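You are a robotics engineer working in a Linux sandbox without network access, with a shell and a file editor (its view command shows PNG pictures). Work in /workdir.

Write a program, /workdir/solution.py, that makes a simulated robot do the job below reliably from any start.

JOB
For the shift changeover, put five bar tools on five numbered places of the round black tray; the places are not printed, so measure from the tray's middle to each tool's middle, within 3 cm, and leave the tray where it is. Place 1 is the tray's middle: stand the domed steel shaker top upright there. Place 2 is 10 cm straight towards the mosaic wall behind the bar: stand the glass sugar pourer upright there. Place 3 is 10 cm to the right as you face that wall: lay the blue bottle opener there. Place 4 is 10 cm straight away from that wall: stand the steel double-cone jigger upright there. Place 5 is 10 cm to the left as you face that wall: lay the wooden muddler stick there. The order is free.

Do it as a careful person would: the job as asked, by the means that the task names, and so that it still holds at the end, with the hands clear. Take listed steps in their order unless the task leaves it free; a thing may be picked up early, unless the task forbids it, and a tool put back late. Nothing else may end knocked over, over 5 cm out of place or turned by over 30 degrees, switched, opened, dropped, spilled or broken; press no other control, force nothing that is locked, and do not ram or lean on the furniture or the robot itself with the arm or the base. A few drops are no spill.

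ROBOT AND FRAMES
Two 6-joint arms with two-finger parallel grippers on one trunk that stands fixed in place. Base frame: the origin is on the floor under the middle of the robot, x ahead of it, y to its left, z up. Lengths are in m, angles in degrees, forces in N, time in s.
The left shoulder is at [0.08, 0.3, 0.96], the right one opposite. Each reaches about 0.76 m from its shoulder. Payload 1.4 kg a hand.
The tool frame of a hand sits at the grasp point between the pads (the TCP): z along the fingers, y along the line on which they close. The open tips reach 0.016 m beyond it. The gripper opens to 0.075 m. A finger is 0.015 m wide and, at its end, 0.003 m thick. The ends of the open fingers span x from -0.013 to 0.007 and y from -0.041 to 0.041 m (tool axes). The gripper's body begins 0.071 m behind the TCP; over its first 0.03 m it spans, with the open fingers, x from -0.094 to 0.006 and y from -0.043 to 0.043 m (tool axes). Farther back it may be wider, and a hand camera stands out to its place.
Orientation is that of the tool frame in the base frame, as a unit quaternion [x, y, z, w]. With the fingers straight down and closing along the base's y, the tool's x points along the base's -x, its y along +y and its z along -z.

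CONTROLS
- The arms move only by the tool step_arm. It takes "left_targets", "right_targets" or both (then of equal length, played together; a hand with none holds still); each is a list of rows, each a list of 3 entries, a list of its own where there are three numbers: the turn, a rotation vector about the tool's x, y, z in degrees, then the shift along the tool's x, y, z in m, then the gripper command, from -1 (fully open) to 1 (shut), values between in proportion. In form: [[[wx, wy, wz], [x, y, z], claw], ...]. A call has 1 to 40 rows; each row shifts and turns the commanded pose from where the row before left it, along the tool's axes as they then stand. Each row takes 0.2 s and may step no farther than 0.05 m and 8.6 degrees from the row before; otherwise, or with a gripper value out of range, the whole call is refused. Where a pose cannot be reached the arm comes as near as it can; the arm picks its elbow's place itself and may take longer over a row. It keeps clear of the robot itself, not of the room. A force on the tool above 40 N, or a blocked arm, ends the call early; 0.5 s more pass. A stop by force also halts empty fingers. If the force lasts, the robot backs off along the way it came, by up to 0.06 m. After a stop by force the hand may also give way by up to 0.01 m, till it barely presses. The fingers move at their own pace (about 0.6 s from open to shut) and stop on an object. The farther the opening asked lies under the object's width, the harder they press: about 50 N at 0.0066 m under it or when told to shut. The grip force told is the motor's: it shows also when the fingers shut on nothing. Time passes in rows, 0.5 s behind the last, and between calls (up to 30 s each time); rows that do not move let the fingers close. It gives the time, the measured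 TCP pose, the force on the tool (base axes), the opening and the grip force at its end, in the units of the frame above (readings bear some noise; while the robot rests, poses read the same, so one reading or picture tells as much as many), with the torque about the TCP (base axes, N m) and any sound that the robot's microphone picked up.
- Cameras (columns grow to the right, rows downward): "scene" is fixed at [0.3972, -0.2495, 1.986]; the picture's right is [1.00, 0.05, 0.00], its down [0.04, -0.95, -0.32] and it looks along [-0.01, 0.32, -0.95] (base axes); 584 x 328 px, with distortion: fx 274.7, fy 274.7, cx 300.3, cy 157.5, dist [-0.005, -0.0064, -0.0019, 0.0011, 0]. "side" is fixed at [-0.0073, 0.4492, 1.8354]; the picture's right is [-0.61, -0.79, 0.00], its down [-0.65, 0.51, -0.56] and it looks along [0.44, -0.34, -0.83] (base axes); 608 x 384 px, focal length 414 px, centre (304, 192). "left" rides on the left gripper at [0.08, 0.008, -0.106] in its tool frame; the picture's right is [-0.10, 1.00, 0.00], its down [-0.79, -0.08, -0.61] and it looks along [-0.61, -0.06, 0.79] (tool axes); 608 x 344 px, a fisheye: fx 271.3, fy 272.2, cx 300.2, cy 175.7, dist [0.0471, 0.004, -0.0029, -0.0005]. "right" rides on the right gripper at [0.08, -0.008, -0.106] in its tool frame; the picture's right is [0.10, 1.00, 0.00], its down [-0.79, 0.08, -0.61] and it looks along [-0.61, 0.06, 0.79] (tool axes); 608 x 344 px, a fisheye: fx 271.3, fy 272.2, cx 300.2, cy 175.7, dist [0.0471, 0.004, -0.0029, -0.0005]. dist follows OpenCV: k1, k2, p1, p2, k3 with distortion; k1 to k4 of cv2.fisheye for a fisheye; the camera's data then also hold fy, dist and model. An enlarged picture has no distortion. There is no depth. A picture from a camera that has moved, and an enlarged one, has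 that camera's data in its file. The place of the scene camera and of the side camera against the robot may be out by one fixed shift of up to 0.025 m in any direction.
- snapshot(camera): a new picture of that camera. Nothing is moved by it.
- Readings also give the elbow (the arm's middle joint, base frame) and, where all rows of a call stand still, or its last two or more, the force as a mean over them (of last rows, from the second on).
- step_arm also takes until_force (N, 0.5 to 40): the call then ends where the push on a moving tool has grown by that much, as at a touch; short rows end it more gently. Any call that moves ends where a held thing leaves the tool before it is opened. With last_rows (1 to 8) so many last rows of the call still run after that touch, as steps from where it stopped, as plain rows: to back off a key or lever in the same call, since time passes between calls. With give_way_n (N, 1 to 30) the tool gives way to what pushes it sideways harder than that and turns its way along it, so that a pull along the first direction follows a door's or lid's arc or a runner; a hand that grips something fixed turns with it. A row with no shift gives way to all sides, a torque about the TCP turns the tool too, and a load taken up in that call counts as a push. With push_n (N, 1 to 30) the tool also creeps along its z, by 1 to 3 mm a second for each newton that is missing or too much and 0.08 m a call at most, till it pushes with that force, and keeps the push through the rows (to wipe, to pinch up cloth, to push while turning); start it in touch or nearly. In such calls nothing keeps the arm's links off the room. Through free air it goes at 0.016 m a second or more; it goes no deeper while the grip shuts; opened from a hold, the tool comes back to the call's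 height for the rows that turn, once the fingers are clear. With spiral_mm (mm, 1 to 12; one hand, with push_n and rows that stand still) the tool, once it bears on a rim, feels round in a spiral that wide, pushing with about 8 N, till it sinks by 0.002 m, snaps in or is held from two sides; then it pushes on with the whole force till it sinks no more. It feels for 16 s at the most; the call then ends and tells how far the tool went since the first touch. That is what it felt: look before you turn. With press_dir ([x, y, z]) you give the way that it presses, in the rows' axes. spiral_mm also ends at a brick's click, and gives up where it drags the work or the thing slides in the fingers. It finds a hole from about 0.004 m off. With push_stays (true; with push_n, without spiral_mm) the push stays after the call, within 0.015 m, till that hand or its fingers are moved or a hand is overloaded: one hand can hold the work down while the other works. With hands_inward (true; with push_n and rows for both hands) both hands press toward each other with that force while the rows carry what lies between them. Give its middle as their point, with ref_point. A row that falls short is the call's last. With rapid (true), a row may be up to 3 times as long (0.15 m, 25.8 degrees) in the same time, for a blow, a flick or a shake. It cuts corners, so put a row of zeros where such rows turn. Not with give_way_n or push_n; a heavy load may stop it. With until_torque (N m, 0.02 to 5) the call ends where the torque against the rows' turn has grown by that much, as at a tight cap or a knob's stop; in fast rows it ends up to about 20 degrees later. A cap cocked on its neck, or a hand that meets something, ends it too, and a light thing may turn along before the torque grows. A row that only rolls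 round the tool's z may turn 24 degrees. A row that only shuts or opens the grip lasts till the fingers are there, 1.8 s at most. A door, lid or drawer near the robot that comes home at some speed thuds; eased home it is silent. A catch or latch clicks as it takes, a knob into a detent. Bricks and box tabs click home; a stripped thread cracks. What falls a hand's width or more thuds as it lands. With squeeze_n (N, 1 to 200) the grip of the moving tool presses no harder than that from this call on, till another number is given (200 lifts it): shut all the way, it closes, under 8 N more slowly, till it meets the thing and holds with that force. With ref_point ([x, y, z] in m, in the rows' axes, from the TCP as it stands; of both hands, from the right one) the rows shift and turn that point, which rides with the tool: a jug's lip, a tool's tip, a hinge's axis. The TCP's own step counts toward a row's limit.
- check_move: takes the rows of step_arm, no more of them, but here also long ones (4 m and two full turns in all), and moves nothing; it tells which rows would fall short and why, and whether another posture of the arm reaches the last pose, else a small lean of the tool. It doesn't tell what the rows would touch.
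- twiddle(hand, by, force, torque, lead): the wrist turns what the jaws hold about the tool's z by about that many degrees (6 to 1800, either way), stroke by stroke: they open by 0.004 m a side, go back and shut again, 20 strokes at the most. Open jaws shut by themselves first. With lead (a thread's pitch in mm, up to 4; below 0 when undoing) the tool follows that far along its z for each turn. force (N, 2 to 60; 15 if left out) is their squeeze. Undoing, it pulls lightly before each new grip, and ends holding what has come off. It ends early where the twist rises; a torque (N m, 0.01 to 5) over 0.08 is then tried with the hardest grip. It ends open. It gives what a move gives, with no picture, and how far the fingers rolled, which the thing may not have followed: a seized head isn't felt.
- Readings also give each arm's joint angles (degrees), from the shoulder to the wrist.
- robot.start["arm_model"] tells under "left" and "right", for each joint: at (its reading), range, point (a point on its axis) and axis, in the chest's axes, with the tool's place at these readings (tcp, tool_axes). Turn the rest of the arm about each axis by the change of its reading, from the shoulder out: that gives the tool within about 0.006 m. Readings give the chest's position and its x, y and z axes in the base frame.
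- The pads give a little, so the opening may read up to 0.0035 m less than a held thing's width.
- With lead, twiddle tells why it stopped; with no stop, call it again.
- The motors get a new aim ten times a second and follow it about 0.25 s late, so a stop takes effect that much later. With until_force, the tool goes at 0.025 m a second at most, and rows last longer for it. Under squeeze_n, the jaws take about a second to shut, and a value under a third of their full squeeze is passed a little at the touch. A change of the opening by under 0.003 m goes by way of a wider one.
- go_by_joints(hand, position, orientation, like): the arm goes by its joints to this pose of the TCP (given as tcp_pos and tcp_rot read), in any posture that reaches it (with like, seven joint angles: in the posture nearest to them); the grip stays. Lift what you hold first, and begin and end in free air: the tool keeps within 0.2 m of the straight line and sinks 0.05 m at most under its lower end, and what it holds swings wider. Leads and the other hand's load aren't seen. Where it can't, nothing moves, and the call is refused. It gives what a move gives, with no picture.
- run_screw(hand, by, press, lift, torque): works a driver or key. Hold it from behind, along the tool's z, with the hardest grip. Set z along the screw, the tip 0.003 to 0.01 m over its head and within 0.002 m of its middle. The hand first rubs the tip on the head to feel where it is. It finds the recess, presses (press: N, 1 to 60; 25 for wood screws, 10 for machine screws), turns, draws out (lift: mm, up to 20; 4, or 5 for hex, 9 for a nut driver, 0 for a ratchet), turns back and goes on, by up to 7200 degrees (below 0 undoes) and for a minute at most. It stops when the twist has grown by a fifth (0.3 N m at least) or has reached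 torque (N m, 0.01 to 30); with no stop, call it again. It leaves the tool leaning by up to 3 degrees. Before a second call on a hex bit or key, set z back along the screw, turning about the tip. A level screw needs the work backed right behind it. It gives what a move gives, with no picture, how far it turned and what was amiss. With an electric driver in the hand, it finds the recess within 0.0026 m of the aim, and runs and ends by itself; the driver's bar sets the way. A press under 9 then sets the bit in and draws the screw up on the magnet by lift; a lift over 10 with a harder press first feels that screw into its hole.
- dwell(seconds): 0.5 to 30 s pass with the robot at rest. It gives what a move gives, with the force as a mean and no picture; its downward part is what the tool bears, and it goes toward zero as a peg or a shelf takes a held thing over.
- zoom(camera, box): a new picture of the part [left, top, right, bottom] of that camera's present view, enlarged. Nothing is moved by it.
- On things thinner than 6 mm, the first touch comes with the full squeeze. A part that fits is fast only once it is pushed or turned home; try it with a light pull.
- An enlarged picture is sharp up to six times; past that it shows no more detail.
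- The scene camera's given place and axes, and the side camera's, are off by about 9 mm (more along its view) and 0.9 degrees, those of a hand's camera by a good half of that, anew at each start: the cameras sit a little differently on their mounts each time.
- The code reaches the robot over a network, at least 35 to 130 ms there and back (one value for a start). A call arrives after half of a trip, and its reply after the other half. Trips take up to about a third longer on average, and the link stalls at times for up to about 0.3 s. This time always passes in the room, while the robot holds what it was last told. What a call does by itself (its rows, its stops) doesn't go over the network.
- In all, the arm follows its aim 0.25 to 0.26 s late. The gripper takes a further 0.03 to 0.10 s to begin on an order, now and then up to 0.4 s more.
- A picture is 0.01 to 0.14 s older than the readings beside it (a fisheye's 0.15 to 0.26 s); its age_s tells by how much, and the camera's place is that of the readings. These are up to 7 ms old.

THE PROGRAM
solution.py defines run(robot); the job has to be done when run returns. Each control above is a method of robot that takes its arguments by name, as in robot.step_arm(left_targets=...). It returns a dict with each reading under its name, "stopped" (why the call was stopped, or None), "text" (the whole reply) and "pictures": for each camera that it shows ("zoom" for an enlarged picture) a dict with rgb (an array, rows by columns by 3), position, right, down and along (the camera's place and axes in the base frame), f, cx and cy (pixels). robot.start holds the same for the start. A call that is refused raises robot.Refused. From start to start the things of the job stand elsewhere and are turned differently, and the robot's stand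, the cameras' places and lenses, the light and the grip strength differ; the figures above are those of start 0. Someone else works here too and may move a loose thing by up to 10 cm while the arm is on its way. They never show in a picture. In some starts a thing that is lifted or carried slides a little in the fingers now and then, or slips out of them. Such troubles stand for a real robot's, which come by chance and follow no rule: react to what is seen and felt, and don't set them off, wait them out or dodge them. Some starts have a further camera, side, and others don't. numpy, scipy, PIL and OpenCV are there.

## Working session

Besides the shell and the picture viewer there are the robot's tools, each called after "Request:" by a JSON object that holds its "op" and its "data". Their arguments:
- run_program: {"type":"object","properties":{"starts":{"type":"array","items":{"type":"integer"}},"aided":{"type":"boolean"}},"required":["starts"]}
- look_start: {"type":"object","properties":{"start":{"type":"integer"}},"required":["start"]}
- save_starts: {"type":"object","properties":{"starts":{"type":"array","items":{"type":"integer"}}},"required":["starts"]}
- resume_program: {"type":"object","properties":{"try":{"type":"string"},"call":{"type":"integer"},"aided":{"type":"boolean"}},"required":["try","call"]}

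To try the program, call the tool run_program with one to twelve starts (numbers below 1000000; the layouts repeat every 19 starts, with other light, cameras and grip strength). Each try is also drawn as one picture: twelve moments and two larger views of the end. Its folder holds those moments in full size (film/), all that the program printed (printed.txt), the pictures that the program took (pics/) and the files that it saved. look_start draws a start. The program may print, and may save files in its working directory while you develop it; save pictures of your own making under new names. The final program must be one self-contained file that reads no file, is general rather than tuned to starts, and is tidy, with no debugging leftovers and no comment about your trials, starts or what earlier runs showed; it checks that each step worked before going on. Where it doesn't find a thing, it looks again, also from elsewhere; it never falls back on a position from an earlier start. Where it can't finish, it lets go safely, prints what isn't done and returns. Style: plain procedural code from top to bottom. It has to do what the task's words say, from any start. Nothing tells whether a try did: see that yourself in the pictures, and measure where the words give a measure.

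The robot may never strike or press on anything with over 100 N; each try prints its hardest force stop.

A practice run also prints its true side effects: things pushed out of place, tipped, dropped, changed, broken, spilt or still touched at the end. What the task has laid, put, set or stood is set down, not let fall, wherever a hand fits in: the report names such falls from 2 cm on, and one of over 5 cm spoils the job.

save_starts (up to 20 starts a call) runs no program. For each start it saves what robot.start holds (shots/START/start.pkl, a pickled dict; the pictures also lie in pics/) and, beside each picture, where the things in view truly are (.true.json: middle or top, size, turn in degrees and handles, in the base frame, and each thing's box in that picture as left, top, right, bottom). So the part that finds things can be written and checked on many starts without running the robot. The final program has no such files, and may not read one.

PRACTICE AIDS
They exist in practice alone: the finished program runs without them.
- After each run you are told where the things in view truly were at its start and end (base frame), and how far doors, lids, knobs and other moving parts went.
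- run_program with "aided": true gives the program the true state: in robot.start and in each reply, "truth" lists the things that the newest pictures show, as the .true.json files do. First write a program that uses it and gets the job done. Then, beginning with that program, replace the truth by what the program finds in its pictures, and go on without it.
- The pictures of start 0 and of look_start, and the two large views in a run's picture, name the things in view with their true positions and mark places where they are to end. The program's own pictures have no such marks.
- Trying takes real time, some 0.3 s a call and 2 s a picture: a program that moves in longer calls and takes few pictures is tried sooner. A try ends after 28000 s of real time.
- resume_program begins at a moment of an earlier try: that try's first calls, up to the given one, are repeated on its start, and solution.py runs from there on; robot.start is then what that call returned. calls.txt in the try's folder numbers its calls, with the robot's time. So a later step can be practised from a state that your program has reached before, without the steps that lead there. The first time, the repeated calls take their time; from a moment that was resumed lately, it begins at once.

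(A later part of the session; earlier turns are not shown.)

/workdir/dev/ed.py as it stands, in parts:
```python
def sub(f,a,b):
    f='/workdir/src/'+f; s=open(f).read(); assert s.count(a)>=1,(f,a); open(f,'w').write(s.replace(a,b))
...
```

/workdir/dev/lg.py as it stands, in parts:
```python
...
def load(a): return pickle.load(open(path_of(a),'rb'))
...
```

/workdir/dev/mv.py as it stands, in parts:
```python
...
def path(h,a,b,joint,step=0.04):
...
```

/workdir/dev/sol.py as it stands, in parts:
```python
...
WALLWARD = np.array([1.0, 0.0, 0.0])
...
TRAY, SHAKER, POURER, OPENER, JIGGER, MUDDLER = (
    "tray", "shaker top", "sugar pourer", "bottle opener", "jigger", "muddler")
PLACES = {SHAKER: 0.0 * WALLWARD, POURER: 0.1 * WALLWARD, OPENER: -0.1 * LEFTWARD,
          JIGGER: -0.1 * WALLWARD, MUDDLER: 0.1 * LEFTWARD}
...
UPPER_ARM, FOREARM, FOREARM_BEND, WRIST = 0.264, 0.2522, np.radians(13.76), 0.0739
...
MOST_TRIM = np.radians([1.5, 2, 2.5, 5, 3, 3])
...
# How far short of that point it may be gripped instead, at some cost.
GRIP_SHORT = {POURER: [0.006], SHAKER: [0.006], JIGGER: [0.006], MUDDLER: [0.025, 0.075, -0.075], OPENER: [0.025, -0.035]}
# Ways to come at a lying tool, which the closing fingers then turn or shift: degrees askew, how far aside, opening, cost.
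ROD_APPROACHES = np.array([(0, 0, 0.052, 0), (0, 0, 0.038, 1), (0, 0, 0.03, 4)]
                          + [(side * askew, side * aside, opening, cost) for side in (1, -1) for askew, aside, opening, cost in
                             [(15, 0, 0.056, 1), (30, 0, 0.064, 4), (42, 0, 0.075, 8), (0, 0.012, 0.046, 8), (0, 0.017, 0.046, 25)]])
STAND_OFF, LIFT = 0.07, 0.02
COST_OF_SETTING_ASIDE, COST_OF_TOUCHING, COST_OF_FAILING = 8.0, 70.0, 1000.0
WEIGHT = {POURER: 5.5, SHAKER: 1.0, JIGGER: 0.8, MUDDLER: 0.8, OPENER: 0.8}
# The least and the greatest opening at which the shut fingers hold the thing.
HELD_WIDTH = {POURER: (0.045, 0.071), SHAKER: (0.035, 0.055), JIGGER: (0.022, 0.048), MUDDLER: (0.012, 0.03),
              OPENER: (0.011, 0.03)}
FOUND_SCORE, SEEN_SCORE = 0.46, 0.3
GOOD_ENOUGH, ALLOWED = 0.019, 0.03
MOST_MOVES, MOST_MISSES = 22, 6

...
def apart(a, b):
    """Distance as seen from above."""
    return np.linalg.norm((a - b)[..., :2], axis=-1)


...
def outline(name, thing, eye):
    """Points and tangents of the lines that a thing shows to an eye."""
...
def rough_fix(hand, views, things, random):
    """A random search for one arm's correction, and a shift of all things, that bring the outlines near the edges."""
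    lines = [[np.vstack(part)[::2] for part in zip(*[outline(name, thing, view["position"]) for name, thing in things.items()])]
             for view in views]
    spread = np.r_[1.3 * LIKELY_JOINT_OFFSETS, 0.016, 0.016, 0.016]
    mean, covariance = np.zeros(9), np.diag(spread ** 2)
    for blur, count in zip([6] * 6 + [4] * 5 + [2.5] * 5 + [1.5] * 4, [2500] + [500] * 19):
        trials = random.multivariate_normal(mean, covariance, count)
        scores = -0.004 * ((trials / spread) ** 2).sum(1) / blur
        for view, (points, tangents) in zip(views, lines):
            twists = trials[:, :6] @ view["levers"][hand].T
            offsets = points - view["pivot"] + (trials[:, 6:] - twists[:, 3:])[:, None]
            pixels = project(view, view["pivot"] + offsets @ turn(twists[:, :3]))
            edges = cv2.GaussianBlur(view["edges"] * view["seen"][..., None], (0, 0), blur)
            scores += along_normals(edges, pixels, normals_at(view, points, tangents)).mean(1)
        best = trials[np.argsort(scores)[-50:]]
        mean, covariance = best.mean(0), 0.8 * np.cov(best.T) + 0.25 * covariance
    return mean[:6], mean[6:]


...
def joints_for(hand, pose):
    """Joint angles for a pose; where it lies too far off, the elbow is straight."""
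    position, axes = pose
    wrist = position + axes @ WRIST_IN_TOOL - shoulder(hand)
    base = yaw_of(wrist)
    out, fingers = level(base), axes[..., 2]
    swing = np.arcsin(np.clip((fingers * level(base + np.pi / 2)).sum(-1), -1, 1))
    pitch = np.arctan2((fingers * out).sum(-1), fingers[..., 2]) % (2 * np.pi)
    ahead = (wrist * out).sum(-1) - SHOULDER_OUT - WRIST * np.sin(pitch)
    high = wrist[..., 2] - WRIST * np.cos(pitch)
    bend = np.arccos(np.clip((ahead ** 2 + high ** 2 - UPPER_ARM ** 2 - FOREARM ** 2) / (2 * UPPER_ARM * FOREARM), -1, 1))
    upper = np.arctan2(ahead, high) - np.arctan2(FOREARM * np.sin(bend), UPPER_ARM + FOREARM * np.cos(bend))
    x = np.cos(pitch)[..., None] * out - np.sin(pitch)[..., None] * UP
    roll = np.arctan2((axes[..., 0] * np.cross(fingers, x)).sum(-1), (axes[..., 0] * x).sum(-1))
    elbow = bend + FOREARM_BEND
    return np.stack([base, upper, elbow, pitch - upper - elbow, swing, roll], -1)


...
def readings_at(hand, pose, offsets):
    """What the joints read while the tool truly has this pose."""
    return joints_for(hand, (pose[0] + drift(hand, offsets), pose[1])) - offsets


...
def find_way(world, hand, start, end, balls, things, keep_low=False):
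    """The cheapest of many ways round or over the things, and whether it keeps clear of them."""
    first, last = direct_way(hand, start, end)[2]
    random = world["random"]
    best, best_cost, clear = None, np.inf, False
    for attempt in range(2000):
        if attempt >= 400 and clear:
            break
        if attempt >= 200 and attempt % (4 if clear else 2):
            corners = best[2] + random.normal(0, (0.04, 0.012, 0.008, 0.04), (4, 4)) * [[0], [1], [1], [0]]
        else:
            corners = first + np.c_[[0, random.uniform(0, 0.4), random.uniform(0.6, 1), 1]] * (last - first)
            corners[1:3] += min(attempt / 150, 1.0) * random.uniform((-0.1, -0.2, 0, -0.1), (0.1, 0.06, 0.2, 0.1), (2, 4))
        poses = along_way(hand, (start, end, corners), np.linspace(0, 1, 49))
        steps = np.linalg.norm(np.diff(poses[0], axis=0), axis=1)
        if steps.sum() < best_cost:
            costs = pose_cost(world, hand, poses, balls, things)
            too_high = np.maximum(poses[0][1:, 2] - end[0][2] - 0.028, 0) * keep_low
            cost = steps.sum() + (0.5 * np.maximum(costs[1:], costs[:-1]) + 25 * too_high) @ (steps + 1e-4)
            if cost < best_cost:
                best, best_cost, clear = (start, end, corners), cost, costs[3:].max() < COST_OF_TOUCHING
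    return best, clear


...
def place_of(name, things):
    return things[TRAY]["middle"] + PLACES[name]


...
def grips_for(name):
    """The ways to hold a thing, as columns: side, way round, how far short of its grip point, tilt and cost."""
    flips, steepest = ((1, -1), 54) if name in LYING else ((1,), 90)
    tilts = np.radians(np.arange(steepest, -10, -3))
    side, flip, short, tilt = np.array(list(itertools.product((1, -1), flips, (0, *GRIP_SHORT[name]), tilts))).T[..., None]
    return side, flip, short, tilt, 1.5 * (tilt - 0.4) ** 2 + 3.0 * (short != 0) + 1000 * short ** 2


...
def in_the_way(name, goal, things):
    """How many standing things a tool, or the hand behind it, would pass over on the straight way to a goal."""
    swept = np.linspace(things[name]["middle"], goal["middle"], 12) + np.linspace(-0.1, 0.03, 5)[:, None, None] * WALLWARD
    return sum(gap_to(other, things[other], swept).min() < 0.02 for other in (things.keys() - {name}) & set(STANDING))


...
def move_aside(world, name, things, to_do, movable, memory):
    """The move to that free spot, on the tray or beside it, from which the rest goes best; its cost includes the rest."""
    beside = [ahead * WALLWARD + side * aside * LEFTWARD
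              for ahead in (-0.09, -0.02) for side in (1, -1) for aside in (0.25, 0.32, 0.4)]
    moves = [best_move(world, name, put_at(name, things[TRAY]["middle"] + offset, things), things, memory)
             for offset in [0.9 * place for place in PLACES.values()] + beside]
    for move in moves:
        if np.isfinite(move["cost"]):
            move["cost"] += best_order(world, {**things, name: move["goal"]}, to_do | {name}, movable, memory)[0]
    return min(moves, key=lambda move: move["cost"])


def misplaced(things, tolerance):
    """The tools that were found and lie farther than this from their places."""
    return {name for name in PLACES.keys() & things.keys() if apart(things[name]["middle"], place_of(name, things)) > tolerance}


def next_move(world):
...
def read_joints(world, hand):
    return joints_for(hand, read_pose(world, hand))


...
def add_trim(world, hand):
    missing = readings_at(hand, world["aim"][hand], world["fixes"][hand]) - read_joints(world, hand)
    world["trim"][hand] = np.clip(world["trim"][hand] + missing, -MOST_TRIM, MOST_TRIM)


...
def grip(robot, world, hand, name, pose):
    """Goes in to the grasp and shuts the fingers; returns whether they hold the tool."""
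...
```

```bash
cd /workdir/src; cat e_move.py; cat build.py
```

```text
# ---------------------------------------------------------------- moving the arms
# For each hand, world keeps the true pose it is meant to have ("aim"), the joint angles added to that against
# friction ("trim"), the weight it bears ("load"), and the joint angles and opening last asked ("command", "opening").

def read_pose(world, hand):
    reading = world["reading"]
    return np.array(reading[hand + "_tcp_pos"]), Rotation.from_quat(reading[hand + "_tcp_rot"]).as_matrix()


def read_joints(world, hand):
    return joints_for(hand, read_pose(world, hand))


def true_pose(world, hand):
    return true_pose_at(hand, read_joints(world, hand), world["fixes"][hand])


def stay(world, hand):
    """Makes the pose that the hand has its aim, with nothing added."""
    world["aim"][hand], world["trim"][hand], world["load"][hand] = true_pose(world, hand), np.zeros(6), 0.0


def take_over(world, hand):
    """Goes on from where the hand is, as the robot does after a stop."""
    world["command"][hand] = read_joints(world, hand)
    stay(world, hand)


def play(robot, world, hand, rows):
    """Runs rows of turn and shift; returns whether all of them ran."""
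    claw = 1 - 2 * world["opening"][hand] / FULL_OPENING
    try:
        world["reading"] = robot.step_arm(**{hand + "_targets": [[row[:3], row[3:], claw] for row in rows.tolist()]})
        if not world["reading"]["stopped"] and not any("out of reach" in key for key in world["reading"]):
            return True
    except robot.Refused as refusal:
        print("A move of the", hand, "hand was refused:", refusal)
    take_over(world, hand)
    return False


def rows_between(hand, joints):
    """The rows of step_arm that lead through these joint angles."""
    positions, axes = pose_for(hand, joints)
    turns = Rotation.from_matrix(axes[:-1].swapaxes(1, 2) @ axes[1:]).as_rotvec(degrees=True)
    return np.hstack([turns, np.einsum("ni,nij->nj", np.diff(positions, axis=0), axes[:-1])])


def command_for(world, hand, poses):
    """The joint angles to ask for, so that the soft arm takes these true poses."""
    joints = readings_at(hand, poses, world["fixes"][hand])
    rise = (pose_for(hand, joints[:, None] + 1e-5 * np.eye(6))[0] - pose_for(hand, joints)[0][:, None])[..., 2] / 1e-5
    sag = world["load"][hand] * rise / JOINT_STIFFNESS
    return np.clip(joints + world["trim"][hand] + sag, JOINT_LOW, JOINT_HIGH)


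def follow(robot, world, hand, way, speed):
    """Takes the hand along a way at this speed, starting and ending gently; returns whether it got there."""
    path = np.vstack([world["command"][hand], command_for(world, hand, along_way(hand, way, np.linspace(0, 1, 121)))])
    seconds = np.r_[0, np.cumsum(np.linalg.norm(rows_between(hand, path) * np.repeat([0.0055, 1], 3), axis=1))] / speed
    count = min(int(seconds[-1] / 0.2) + 3, 39)
    pace = np.r_[0, np.minimum(np.minimum(np.arange(count) + 1, np.arange(count, 0, -1)), 3), 0]
    times = np.cumsum(pace) / pace.sum() * seconds[-1]
    world["aim"][hand], world["command"][hand] = way[1], path[-1]
    return play(robot, world, hand, rows_between(hand, np.column_stack([np.interp(times, seconds, q) for q in path.T])))


def go_straight(robot, world, hand, pose, speed=0.06):
    return follow(robot, world, hand, direct_way(hand, world["aim"][hand], pose), speed)


def go_round(robot, world, hand, pose):
    """Takes the empty hand to a pose on a way that keeps clear of the things; returns whether it got there."""
    way, clear = find_way(world, hand, world["aim"][hand], pose, hand_balls(world["opening"][hand]), world["things"])
    return clear and follow(robot, world, hand, way, 0.17)


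def add_trim(world, hand):
    missing = readings_at(hand, world["aim"][hand], world["fixes"][hand]) - read_joints(world, hand)
    world["trim"][hand] = np.clip(world["trim"][hand] + missing, -MOST_TRIM, MOST_TRIM)


def settle(robot, world, hand, tolerance, tries):
    """Trims the command until the hand rests at its aim; returns False if the arm was stopped."""
    for _ in range(tries):
        if np.linalg.norm(world["aim"][hand][0] - true_pose(world, hand)[0]) < tolerance:
            break
        add_trim(world, hand)
        if not go_straight(robot, world, hand, world["aim"][hand]):
            return False
    return True


def set_opening(robot, world, hand, opening):
    world["opening"][hand] = opening
    play(robot, world, hand, np.zeros((1, 6)))


def park(robot, world, hand):
    """Takes the empty hand beside the robot, out of the scene camera's view of the counter."""
    joints = PARKED * (SIDES[hand], 1, 1, 1, 1, 1)
    world["trim"][hand] = np.zeros(6)
    pose = true_pose_at(hand, joints, world["fixes"][hand])
    for _ in range(3):
        way, _ = find_way(world, hand, world["aim"][hand], pose, hand_balls(world["opening"][hand]), world["things"])
        if follow(robot, world, hand, way, 0.17):
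            position, axes = pose_for(hand, joints)
            try:
                world["reading"] = robot.go_by_joints(hand=hand, position=position.tolist(),
                                                      orientation=Rotation.from_matrix(axes).as_quat().tolist())
            except robot.Refused:
                continue
            return


# ---------------------------------------------------------------- looking

def zoom_boxes(picture):
    """Parts of a fixed camera's view that cover the counter at about a millimetre to a pixel."""
    size = np.array(picture["rgb"].shape[1::-1])
    width, height = (size * picture["f"] / 1000).astype(int)
    spots = np.stack(np.meshgrid(*[np.arange(*ends, 0.02) for ends in COUNTER_AREA], [COUNTER + 0.05]), -1)
    pixels = project(picture, spots.reshape(-1, 3))
    pixels = pixels[((pixels > 0) & (pixels < size - 4)).all(1)]
    boxes = []
    while len(pixels):
        top = min(int(pixels[:, 1].min()), size[1] - height)
        in_row = pixels[:, 1] < top + height - 3
        for left in range(int(pixels[in_row, 0].min()), int(pixels[in_row, 0].max()) + 1, width - 4):
            left = min(left, size[0] - width)
            boxes.append([int(left), int(top), int(left + width), int(top + height)])
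        pixels = pixels[~in_row]
    return boxes


def scene_view(robot):
    boxes = zoom_boxes(robot.start["pictures"]["scene"])
    view = joined([robot.zoom(camera="scene", box=box)["pictures"]["zoom"] for box in boxes])
    return {**view, "pivot": view["position"], "levers": {"scene": np.eye(6)}}


def hand_view(robot, world, hand):
    """What the hand's camera sees, with the camera given in the tool frame."""
    picture, pose = robot.snapshot(camera=hand)["pictures"][hand], read_pose(world, hand)
    return {**in_frame(picture, *pose), **features(picture["rgb"]), "pivot": np.zeros(3), "levers": {},
            "joints": joints_for(hand, pose), "opening": world["reading"][hand + "_gripper_width"]}


def true_view(world, hand, view):
    return in_the_room(view, world["fingers"][hand], true_pose_at(hand, view["joints"], world["fixes"][hand]))


def overview_poses(hand, spot):
    """Poses high over the counter from which the hand's camera sees a spot and the things on its side."""
    side = SIDES[hand]
    bearing, far = yaw_of(spot - shoulder(hand)), apart(spot, shoulder(hand))
    for aside, out, height, tilt, roll in ((30, 0.33, 1.11, 25, 20), (0, far - 0.19, 1.11, 27, 0),
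                                           (0, far - 0.22, 1.13, 33, -25)):
        yaw = bearing + side * np.radians(aside)
        position = shoulder(hand) * (1, 1, 0) + np.clip(out, 0.31, 0.40) * level(yaw) + height * UP
        yield position, tool_axes(yaw, np.radians(tilt), side * np.radians(roll))


def overviews(robot, world, hand, spot):
    """Views of the counter from a hand, which is parked again afterwards."""
    world["opening"][hand] = FULL_OPENING
    views = [hand_view(robot, world, hand) for pose in overview_poses(hand, spot) if go_round(robot, world, hand, pose)]
    park(robot, world, hand)
    return views


def search(robot, world):
    """Looks for missing things all over the counter, with the hands' cameras too, each time from somewhere else."""
    for _ in range(2):
        if missing(world["things"]):
            spot = np.r_[world["random"].uniform((0.5, -0.15), (0.6, 0.15)), COUNTER]
            views = [true_view(world, hand, view) for hand in SIDES for view in overviews(robot, world, hand, spot)]
            find_in_scene(world["things"], corrected(scene_view(robot), world["fixes"]), views, ANYWHERE)
            find_in_views(world["things"], views)


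def survey(robot, world, views=()):
    """Finds the things anew: first where they are thought to be, then anywhere."""
    areas = {name: np.add.outer(thing["middle"][:2], (-0.024, 0.024)) for name, thing in world["things"].items()}
    world["things"] = {}
    find_in_scene(world["things"], corrected(scene_view(robot), world["fixes"]), views, areas)
    search(robot, world)


def get_bearings(robot, world):
    """Finds the things, calibrates the cameras and the hands on them and checks the finds; returns whether it could."""
    for least_fit in (0.65, 0.55, 0.4):
        scene, world["things"] = scene_view(robot), {}
        find_in_scene(world["things"], corrected(scene, world["fixes"]), [], ANYWHERE)
        if TRAY not in world["things"]:
            search(robot, world)
        if TRAY in world["things"]:
            views = {hand: overviews(robot, world, hand, world["things"][TRAY]["middle"]) for hand in SIDES}
            if all(views.values()) and calibrate(world, scene, views, least_fit):
                for hand in SIDES:
                    stay(world, hand)
                survey(robot, world, [true_view(world, hand, view) for hand in SIDES for view in views[hand]])
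                return True
    return False


# ---------------------------------------------------------------- handling a tool

def carried_along(pose, name, before, after):
    """The pose that holds a thing at its new place as the given one did at its old."""
    yaw = yaw_of(after["axis"]) - yaw_of(before["axis"]) if name in LYING else 0.0
    rotation = turn(yaw * UP)
    return after["middle"] + rotation @ (pose[0] - before["middle"]), rotation @ pose[1]


def holds(world, hand, name):
    least, greatest = HELD_WIDTH[name]
    return least < world["reading"][hand + "_gripper_width"] < greatest


def look_closely(robot, world, move):
    """Brings the hand before the tool; returns the grasp on it as it is seen from there, or None."""
    name, hand, thing = move["name"], move["hand"], world["things"][move["name"]]
    world["opening"][hand] = move["opening"]
    if not go_round(robot, world, hand, backed(move["pick"])):
        return None
    score, seen = find_close_up(true_view(world, hand, hand_view(robot, world, hand)), name, thing)
    if score < SEEN_SCORE or apart(seen["middle"], thing["middle"]) > 0.025:
        return None
    return carried_along(move["pick"], name, thing, seen)


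def grip(robot, world, hand, name, pose):
    """Goes in to the grasp and shuts the fingers; returns whether they hold the tool."""
    for distance in (0.055, 0.025, 0.0):
        add_trim(world, hand)
        if not go_straight(robot, world, hand, backed(pose, distance)):
            return False
    if not settle(robot, world, hand, 0.0025, 2):
        return False
    set_opening(robot, world, hand, 0.0)
    return holds(world, hand, name)


def carry(robot, world, hand, name, way):
    """Takes up the tool's weight, lifts it and takes it along the way; returns whether it got there in the hand."""
    world["trim"][hand], world["load"][hand] = np.zeros(6), 0.6 * WEIGHT[name]
    if go_straight(robot, world, hand, world["aim"][hand], 0.04):
        world["load"][hand] = WEIGHT[name]
        follow(robot, world, hand, way, 0.11)
    return holds(world, hand, name) and apart(true_pose(world, hand)[0], way[1][0]) < 0.025


def set_down(robot, world, hand, pose):
    """Lowers the tool, then takes its weight off the soft arm and presses lightly until the arm is held back."""
    add_trim(world, hand)
    go_straight(robot, world, hand, raised(pose, -0.003), 0.03)
    world["trim"][hand], world["load"][hand] = np.zeros(6), 0.0
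    for depth in (0.012, 0.024, 0.036, 0.048):
        go_straight(robot, world, hand, raised(pose, -depth), 0.03)
        if true_pose(world, hand)[0][2] - (pose[0][2] - depth) > 0.009:
            break


def let_go(robot, world, hand, opening):
    """Takes the strain off the arm, opens the fingers and draws them back."""
    stay(world, hand)
    go_straight(robot, world, hand, world["aim"][hand])
    set_opening(robot, world, hand, opening)
    go_straight(robot, world, hand, backed(world["aim"][hand]))


def transfer(robot, world, move):
    """Makes one move and leaves the hand empty; returns whether the tool was set down at its goal."""
    name, hand, things = move["name"], move["hand"], world["things"]
    pick = look_closely(robot, world, move)
    if pick is None:
        return False
    others = without(name, things)
    balls = np.vstack([hand_balls(HELD_WIDTH[name][1]), held_balls(name, move["goal"], move["place"])])
    way, clear = find_way(world, hand, raised(pick), raised(move["place"]), balls, others, keep_low=True)
    if not clear:
        return False
    arrived = False
    if grip(robot, world, hand, name, pick):
        arrived = carry(robot, world, hand, name, way)
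        if arrived:
            set_down(robot, world, hand, move["place"])
            things[name] = move["goal"]
        elif holds(world, hand, name):
            back, _ = find_way(world, hand, world["aim"][hand], raised(pick), balls, others, keep_low=True)
            follow(robot, world, hand, back, 0.08)
            set_down(robot, world, hand, pick)
        else:
            things[name] = put_at(name, true_pose(world, hand)[0], things)
    let_go(robot, world, hand, OPENING[name])
    return arrived


# ---------------------------------------------------------------- the job

def report(things):
    for name in missing(things):
        print("Not done: the", name, "was not found.")
    if TRAY in things:
        for name in misplaced(things, ALLOWED):
            print("Not done: the", name, "is not on its place.")


def run(robot):
    world = {"reading": robot.start, "things": {}, "misses": {name: [] for name in PLACES},
             "fixes": dict.fromkeys(["scene", *SIDES], np.zeros(6)), "fingers": dict.fromkeys(SIDES, np.zeros(3)),
             "command": {}, "aim": {}, "trim": {}, "load": {}, "opening": dict.fromkeys(SIDES, FULL_OPENING),
             "random": np.random.default_rng(0)}
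    for hand in SIDES:
        take_over(world, hand)
        pose = world["aim"][hand]
        go_straight(robot, world, hand, raised(pose, max(0.0, COUNTER + 0.095 - pose[0][2])), 0.12)
        park(robot, world, hand)
    if not get_bearings(robot, world):
        print("Not done: the cameras could not be calibrated on the tray, so no tool was moved.")
        return
    for _ in range(MOST_MOVES):
        move = next_move(world) if TRAY in world["things"] else None
        if move is None:
            break
        worked = transfer(robot, world, move)
        park(robot, world, move["hand"])
        if not worked:
            world["misses"][move["name"]].append(move["grip"])
            del world["things"][move["name"]]
        survey(robot, world)
    report(world["things"])
import glob,sys
parts=sorted(glob.glob('/workdir/src/[a-z]_*.py'))
s=''.join(open(p).read() for p in parts)
open('/workdir/dev/sol.py','w').write(s)
if len(sys.argv)>1:
    extra=''.join(open(p).read() for p in sys.argv[1:] if p!='-')
    open('/workdir/solution.py','w').write(s+extra)
```

```bash
cd /workdir; pkill -f syn2.py; ls; ls shots | head -50 | tr '\n' ' '; echo; f=$(ls shots/1/pics/*scene*.true.json 2>/dev/null | head -1); echo $f; python - <<'E'
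import json,glob
for s in range(0,19):
    fs=glob.glob(f'/workdir/shots/{s}/pics/*scene*.true.json')
    if not fs: print(s,'none'); continue
    d=json.load(open(fs[0]))
    if s==0: print(json.dumps(d)[:2500])
E
awk 'length>120{c++} END{print c, "lines over 120"}' dev/sol.py; awk 'length>120{print FILENAME": "FNR": "length}' src/[a-e]_*.py; python -m pyflakes dev/sol.py 2>&1 | head
```

```text
dev
pics
runs
shots
solution.py
src
src_v1
src_v2
src_v3
src_v4
start0
v
0 1 10 11 12 13 14 15 16 17 18 2 3 4 5 6 7 8 9 
shots/1/pics/000_scene.true.json
{"time_s": 0.0, "things": [{"name": "shaker top", "centre": [0.401, -0.261, 0.946], "size": [0.086, 0.084, 0.093], "yaw": 151.0, "tilt": 0, "foot_top_z": [0.9, 0.993], "handles": [[0.401, -0.261, 0.977]], "box": [289, 245, 313, 271]}, {"name": "round tray", "centre": [0.527, 0.028, 0.912], "size": [0.35, 0.35, 0.024], "yaw": -90.0, "tilt": 0, "foot_top_z": [0.9, 0.924], "box": [292, 140, 383, 228]}, {"name": "sugar pourer", "centre": [0.514, -0.212, 0.967], "size": [0.068, 0.068, 0.135], "yaw": 91.0, "tilt": 0, "foot_top_z": [0.9, 1.035], "box": [323, 237, 345, 256]}, {"name": "bottle opener", "centre": [0.499, -0.364, 0.912], "size": [0.14, 0.041, 0.023], "yaw": 0.0, "tilt": 0, "foot_top_z": [0.9, 0.923], "handles": [[0.468, -0.364, 0.911]], "box": [306, 285, 346, 299]}, {"name": "jigger", "centre": [0.499, 0.541, 0.944], "size": [0.044, 0.042, 0.088], "yaw": -11.0, "tilt": 0, "foot_top_z": [0.9, 0.988], "box": [329, 56, 341, 76]}, {"name": "muddler", "centre": [0.521, 0.391, 0.914], "size": [0.205, 0.028, 0.028], "yaw": 0.0, "tilt": 0, "foot_top_z": [0.9, 0.928], "handles": [[0.48, 0.391, 0.912]], "box": [314, 96, 362, 105]}]}
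11 lines over 120
src/a_head.py: 88: 122
src/a_head.py: 89: 122
src/a_head.py: 91: 127
src/a_head.py: 92: 133
src/c_find.py: 190: 128
src/d_plan.py: 37: 122
src/d_plan.py: 162: 122
src/d_plan.py: 202: 123
src/d_plan.py: 279: 122
src/d_plan.py: 310: 122
src/d_plan.py: 323: 128
python3.13: No module named pyflakes
```

```bash
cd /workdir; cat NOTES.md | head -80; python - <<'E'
import json,glob
for s in range(0,19):
    d=json.load(open(glob.glob(f'/workdir/shots/{s}/pics/*scene*.true.json')[0]))
    print(s,[(t['name'][:6],t['centre'][:2],t['yaw']) for t in d['things'] if t['name'] in('round tray','muddler','bottle opener')], {t['name'] for t in d['things']}-{'round tray','muddler','bottle opener','jigger','shaker top','sugar pourer'})
E
```

```text
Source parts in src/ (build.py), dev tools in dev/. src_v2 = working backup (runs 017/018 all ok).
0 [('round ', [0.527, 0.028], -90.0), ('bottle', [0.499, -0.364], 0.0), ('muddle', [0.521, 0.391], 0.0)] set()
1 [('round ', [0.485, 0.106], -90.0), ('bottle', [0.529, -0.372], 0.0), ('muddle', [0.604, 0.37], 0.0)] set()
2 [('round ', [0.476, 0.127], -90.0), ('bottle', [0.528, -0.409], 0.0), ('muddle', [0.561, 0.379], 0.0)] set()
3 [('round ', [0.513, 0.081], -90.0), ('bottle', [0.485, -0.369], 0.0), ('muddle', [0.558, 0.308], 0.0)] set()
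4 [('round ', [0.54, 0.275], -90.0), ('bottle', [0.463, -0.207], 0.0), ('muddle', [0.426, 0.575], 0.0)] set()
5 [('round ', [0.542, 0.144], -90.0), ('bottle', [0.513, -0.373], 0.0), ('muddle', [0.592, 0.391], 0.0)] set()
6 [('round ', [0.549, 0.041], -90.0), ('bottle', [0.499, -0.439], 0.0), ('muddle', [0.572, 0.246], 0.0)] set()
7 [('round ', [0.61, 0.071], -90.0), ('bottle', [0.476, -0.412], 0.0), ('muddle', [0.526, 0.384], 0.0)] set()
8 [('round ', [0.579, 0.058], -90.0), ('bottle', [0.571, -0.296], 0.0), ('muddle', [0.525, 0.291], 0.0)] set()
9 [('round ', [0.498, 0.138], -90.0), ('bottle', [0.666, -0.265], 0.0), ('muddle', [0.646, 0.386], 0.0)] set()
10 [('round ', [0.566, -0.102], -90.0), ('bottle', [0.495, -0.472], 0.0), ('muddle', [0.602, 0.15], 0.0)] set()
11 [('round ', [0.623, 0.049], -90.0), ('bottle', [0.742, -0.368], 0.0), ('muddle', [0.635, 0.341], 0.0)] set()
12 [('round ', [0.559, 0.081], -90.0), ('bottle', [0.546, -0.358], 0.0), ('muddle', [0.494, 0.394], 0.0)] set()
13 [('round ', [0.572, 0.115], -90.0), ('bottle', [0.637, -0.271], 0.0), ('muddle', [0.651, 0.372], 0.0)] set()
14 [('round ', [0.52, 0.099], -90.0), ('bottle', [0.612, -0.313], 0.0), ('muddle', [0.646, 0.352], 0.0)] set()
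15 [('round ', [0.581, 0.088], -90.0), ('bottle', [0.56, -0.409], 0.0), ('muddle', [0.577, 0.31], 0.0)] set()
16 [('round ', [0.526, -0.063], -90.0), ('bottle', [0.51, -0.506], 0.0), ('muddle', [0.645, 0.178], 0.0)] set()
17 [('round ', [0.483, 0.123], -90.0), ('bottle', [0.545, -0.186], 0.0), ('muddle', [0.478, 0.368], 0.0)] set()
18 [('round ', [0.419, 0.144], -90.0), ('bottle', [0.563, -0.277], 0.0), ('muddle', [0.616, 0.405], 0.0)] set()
```

View /workdir/start0/pics/000_scene.png

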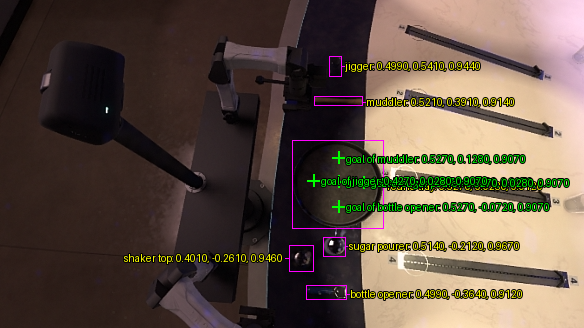

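```bash
cd /workdir; rm -rf src_v5; cp -r src src_v5; cat dev/ed.py; cd src; python - <<'E'
import sys; sys.path.insert(0,'/workdir/dev')
from ed import sub
sub('a_head.py','''GRIP_SHORT = {POURER: [0.006], SHAKER: [0.006], JIGGER: [0.006], MUDDLER: [0.025, 0.075, -0.075], OPENER: [0.025, -0.035]}
# Ways to come at a lying tool, which the closing fingers then turn or shift: degrees askew, how far aside, opening, cost.
ROD_APPROACHES = np.array([(0, 0, 0.052, 0), (0, 0, 0.038, 1), (0, 0, 0.03, 4)]
                          + [(side * askew, side * aside, opening, cost) for side in (1, -1) for askew, aside, opening, cost in
                             [(15, 0, 0.056, 1), (30, 0, 0.064, 4), (42, 0, 0.075, 8), (0, 0.012, 0.046, 8), (0, 0.017, 0.046, 25)]])
''','''GRIP_SHORT = {POURER: [0.006], SHAKER: [0.006], JIGGER: [0.006],
              MUDDLER: [0.025, 0.075, -0.075], OPENER: [0.025, -0.035]}
# Ways to come at a lying tool, which the closing fingers then turn or shift:
# degrees askew, how far aside, opening and cost.
STRAIGHT_ON = np.array([(0, 0, 0.052, 0), (0, 0, 0.038, 1), (0, 0, 0.03, 4)])
OFF_LINE = np.array([(15, 0, 0.056, 1), (30, 0, 0.064, 4), (42, 0, 0.075, 8),
                     (0, 0.012, 0.046, 8), (0, 0.017, 0.046, 25)])
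ROD_APPROACHES = np.vstack([STRAIGHT_ON, OFF_LINE, OFF_LINE * (-1, -1, 1, 1)])
''')
sub('a_head.py','''STAND_OFF, LIFT = 0.07, 0.02
COST_OF_SETTING_ASIDE, COST_OF_TOUCHING, COST_OF_FAILING = 8.0, 70.0, 1000.0
WEIGHT =''','''STAND_OFF, LIFT = 0.07, 0.02
COST_OF_SETTING_ASIDE, COST_OF_TOUCHING, COST_OF_FAILING = 8.0, 70.0, 1000.0
# In newtons.
WEIGHT =''')
sub('a_head.py','''FOUND_SCORE, SEEN_SCORE = 0.46, 0.3
GOOD_ENOUGH, ALLOWED = 0.019, 0.03
''','''# The least scores of a thing that is searched for and of one that is looked at closely.
FOUND_SCORE, SEEN_SCORE = 0.46, 0.3
# A tool farther from its place than the first is moved again; the job allows the second.
GOOD_ENOUGH, ALLOWED = 0.019, 0.03
''')
sub('c_find.py','''    lines = [[np.vstack(part)[::2] for part in zip(*[outline(name, thing, view["position"]) for name, thing in things.items()])]
             for view in views]
''','''    outlines = [[outline(name, thing, view["position"]) for name, thing in things.items()] for view in views]
    lines = [[np.vstack(part)[::2] for part in zip(*seen)] for seen in outlines]
''')
sub('d_plan.py','''    bend = np.arccos(np.clip((ahead ** 2 + high ** 2 - UPPER_ARM ** 2 - FOREARM ** 2) / (2 * UPPER_ARM * FOREARM), -1, 1))
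''','''    cosine = (ahead ** 2 + high ** 2 - UPPER_ARM ** 2 - FOREARM ** 2) / (2 * UPPER_ARM * FOREARM)
    bend = np.arccos(np.clip(cosine, -1, 1))
''')
sub('d_plan.py','''            corners[1:3] += min(attempt / 150, 1.0) * random.uniform((-0.1, -0.2, 0, -0.1), (0.1, 0.06, 0.2, 0.1), (2, 4))
''','''            detour = random.uniform((-0.1, -0.2, 0, -0.1), (0.1, 0.06, 0.2, 0.1), (2, 4))
            corners[1:3] += min(attempt / 150, 1.0) * detour
''')
sub('d_plan.py','''    side, flip, short, tilt = np.array(list(itertools.product((1, -1), flips, (0, *GRIP_SHORT[name]), tilts))).T[..., None]
''','''    grips = np.array(list(itertools.product((1, -1), flips, (0, *GRIP_SHORT[name]), tilts)))
    side, flip, short, tilt = grips.T[..., None]
''')
sub('d_plan.py','''    swept = np.linspace(things[name]["middle"], goal["middle"], 12) + np.linspace(-0.1, 0.03, 5)[:, None, None] * WALLWARD
''','''    line = np.linspace(things[name]["middle"], goal["middle"], 12)
    swept = line + np.linspace(-0.1, 0.03, 5)[:, None, None] * WALLWARD
''')
sub('d_plan.py','''    """The move to that free spot, on the tray or beside it, from which the rest goes best; its cost includes the rest."""
''','''    """The move to that free spot, on or beside the tray, from which the rest goes best; its cost includes the rest."""
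''')
sub('d_plan.py','''    return {name for name in PLACES.keys() & things.keys() if apart(things[name]["middle"], place_of(name, things)) > tolerance}
''','''    return {name for name in PLACES.keys() & things.keys()
            if apart(things[name]["middle"], place_of(name, things)) > tolerance}
''')
sub('e_move.py','''def add_trim(world, hand):
    missing = readings_at(hand, world["aim"][hand], world["fixes"][hand]) - read_joints(world, hand)
    world["trim"][hand] = np.clip(world["trim"][hand] + missing, -MOST_TRIM, MOST_TRIM)
''','''def add_trim(world, hand):
    """Adds to later commands what the joints now lag behind the aim."""
    lag = readings_at(hand, world["aim"][hand], world["fixes"][hand]) - read_joints(world, hand)
    world["trim"][hand] = np.clip(world["trim"][hand] + lag, -MOST_TRIM, MOST_TRIM)
''')
E
python build.py; cd ..; awk 'length>120{print FILENAME": "FNR": "length}' src/[a-e]_*.py
python - <<'E'
import ast,re
s=open('/workdir/dev/sol.py').read()
t=ast.parse(s)
names=[]
for n in t.body:
    if isinstance(n,ast.FunctionDef): names.append(n.name)
    if isinstance(n,ast.Assign):
        for x in ast.walk(n.targets[0]):
            if isinstance(x,ast.Name): names.append(x.id)
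for n in names:
    c=len(re.findall(r'\b'+n+r'\b',s))
    if c<2: print('unused',n)
# locals shadowing top-level functions, unused args / locals
top=set(names)
for f in t.body:
    if isinstance(f,ast.FunctionDef):
        st={x.id for x in ast.walk(f) if isinstance(x,ast.Name) and isinstance(x.ctx,ast.Store)}|{a.arg for a in f.args.args}
        ld={x.id for x in ast.walk(f) if isinstance(x,ast.Name) and isinstance(x.ctx,ast.Load)}
        if st&top: print(f.name,'shadows',st&top)
        if st-ld-{'_'}: print(f.name,'unused',st-ld-{'_'})
E
```

```text
def sub(f,a,b):
    f='/workdir/src/'+f; s=open(f).read(); assert s.count(a)>=1,(f,a); open(f,'w').write(s.replace(a,b))
def between(f,a,b,new):
    f='/workdir/src/'+f; s=open(f).read(); i=s.index(a); j=s.index(b,i+1) if b else len(s); open(f,'w').write(s[:i]+new+s[j:])
unused run
doubts shadows {'grip'}
best_move shadows {'grip'}
```

```bash
cd /workdir/src; python - <<'E'
import sys; sys.path.insert(0,'/workdir/dev')
from ed import sub
sub('e_move.py','def grip(robot, world, hand, name, pose):','def take_hold(robot, world, hand, name, pose):')
sub('e_move.py','if grip(robot, world, hand, name, pick):','if take_hold(robot, world, hand, name, pick):')
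E
grep -n "grip" ../dev/wrap.py; python build.py -; cd ..; diff dev/sol.py solution.py && echo same; wc solution.py; grep -nE "open\(|pickle|truth|np\.save|imwrite|import " solution.py; python -c "import solution; print(solution.ROD_APPROACHES)"; cat dev/wrap.py
```

```text
34:for _n in ('look_closely', 'grip', 'carry'): _note(_n, lambda a, r: r is not None and (isinstance(r, tuple) or bool(r)))
same
 1275  7876 63413 solution.py
7:import itertools
9:import cv2
10:import numpy as np
11:from scipy.spatial.transform import Rotation
[[ 0.0e+00  0.0e+00  5.2e-02  0.0e+00]
 [ 0.0e+00  0.0e+00  3.8e-02  1.0e+00]
 [ 0.0e+00  0.0e+00  3.0e-02  4.0e+00]
 [ 1.5e+01  0.0e+00  5.6e-02  1.0e+00]
 [ 3.0e+01  0.0e+00  6.4e-02  4.0e+00]
 [ 4.2e+01  0.0e+00  7.5e-02  8.0e+00]
 [ 0.0e+00  1.2e-02  4.6e-02  8.0e+00]
 [ 0.0e+00  1.7e-02  4.6e-02  2.5e+01]
 [-1.5e+01 -0.0e+00  5.6e-02  1.0e+00]
 [-3.0e+01 -0.0e+00  6.4e-02  4.0e+00]
 [-4.2e+01 -0.0e+00  7.5e-02  8.0e+00]
 [-0.0e+00 -1.2e-02  4.6e-02  8.0e+00]
 [-0.0e+00 -1.7e-02  4.6e-02  2.5e+01]]


# ======== development logging (not part of the final program)
import pickle as _pk, time as _tm, traceback as _tb, copy as _cp
_LOG = []
class _Spy:
    def __init__(s, r): s.r = r; s.start = r.start; s.Refused = r.Refused
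    def __getattr__(s, n):
        f = getattr(s.r, n)
        def g(**k):
            try: r = f(**k)
            except s.r.Refused as e:
                _LOG.append(('refused', n, k, str(e))); raise
            _LOG.append(('call', n, k, _slim(r))); return r
        return g
def _slim(r):
    r = dict(r); r['pictures'] = {c: {**p, 'rgb': cv2.imencode('.png', p['rgb'])[1].tobytes()} for c, p in (r.get('pictures') or {}).items()}
    return r
def _note(name, what):
    f = globals()[name]
    def g(*a, **k):
        _LOG.append(('enter', name)); t = _tm.process_time(); r = f(*a, **k)
        _LOG.append(('note', name, _cp.deepcopy(what(a, r)), _tm.process_time() - t)); return r
    globals()[name] = g
_note('next_move', lambda a, r: (r, a[0]['things']))
_note('find', lambda a, r: (a[2], r, len(a[1])))
_note('find_close_up', lambda a, r: (a[1], a[2], r))
_note('find_fingers', lambda a, r: r)
_note('calibrate', lambda a, r: (r, a[0]['things'], a[0]['fixes'], a[0]['fixes'], a[0]['fingers']))
_note('survey', lambda a, r: a[1]['things'])
_note('overviews', lambda a, r: len(r))
_note('find_way', lambda a, r: r[1])
_note('follow', lambda a, r: (a[2], a[3][1], true_pose(a[1], a[2]), a[1]['trim'][a[2]], r, a[1]['command'][a[2]], read_joints(a[1], a[2]), a[1]['load'][a[2]]))
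for _n in ('look_closely', 'grip', 'carry'): _note(_n, lambda a, r: r is not None and (isinstance(r, tuple) or bool(r)))
_run = run
def run(robot):
    _LOG.append(('start', _slim(robot.start)))
    try: _run(_Spy(robot))
    except Exception: print(_tb.format_exc()[-900:])
    _pk.dump(_LOG, open('log.pkl', 'wb'))
```

```bash
cd /workdir; sed -i "s/('look_closely', 'grip', 'carry')/('look_closely', 'take_hold', 'carry')/" dev/wrap.py; cp solution.py dev/clean_v1.py
```

```text
(no output)
```

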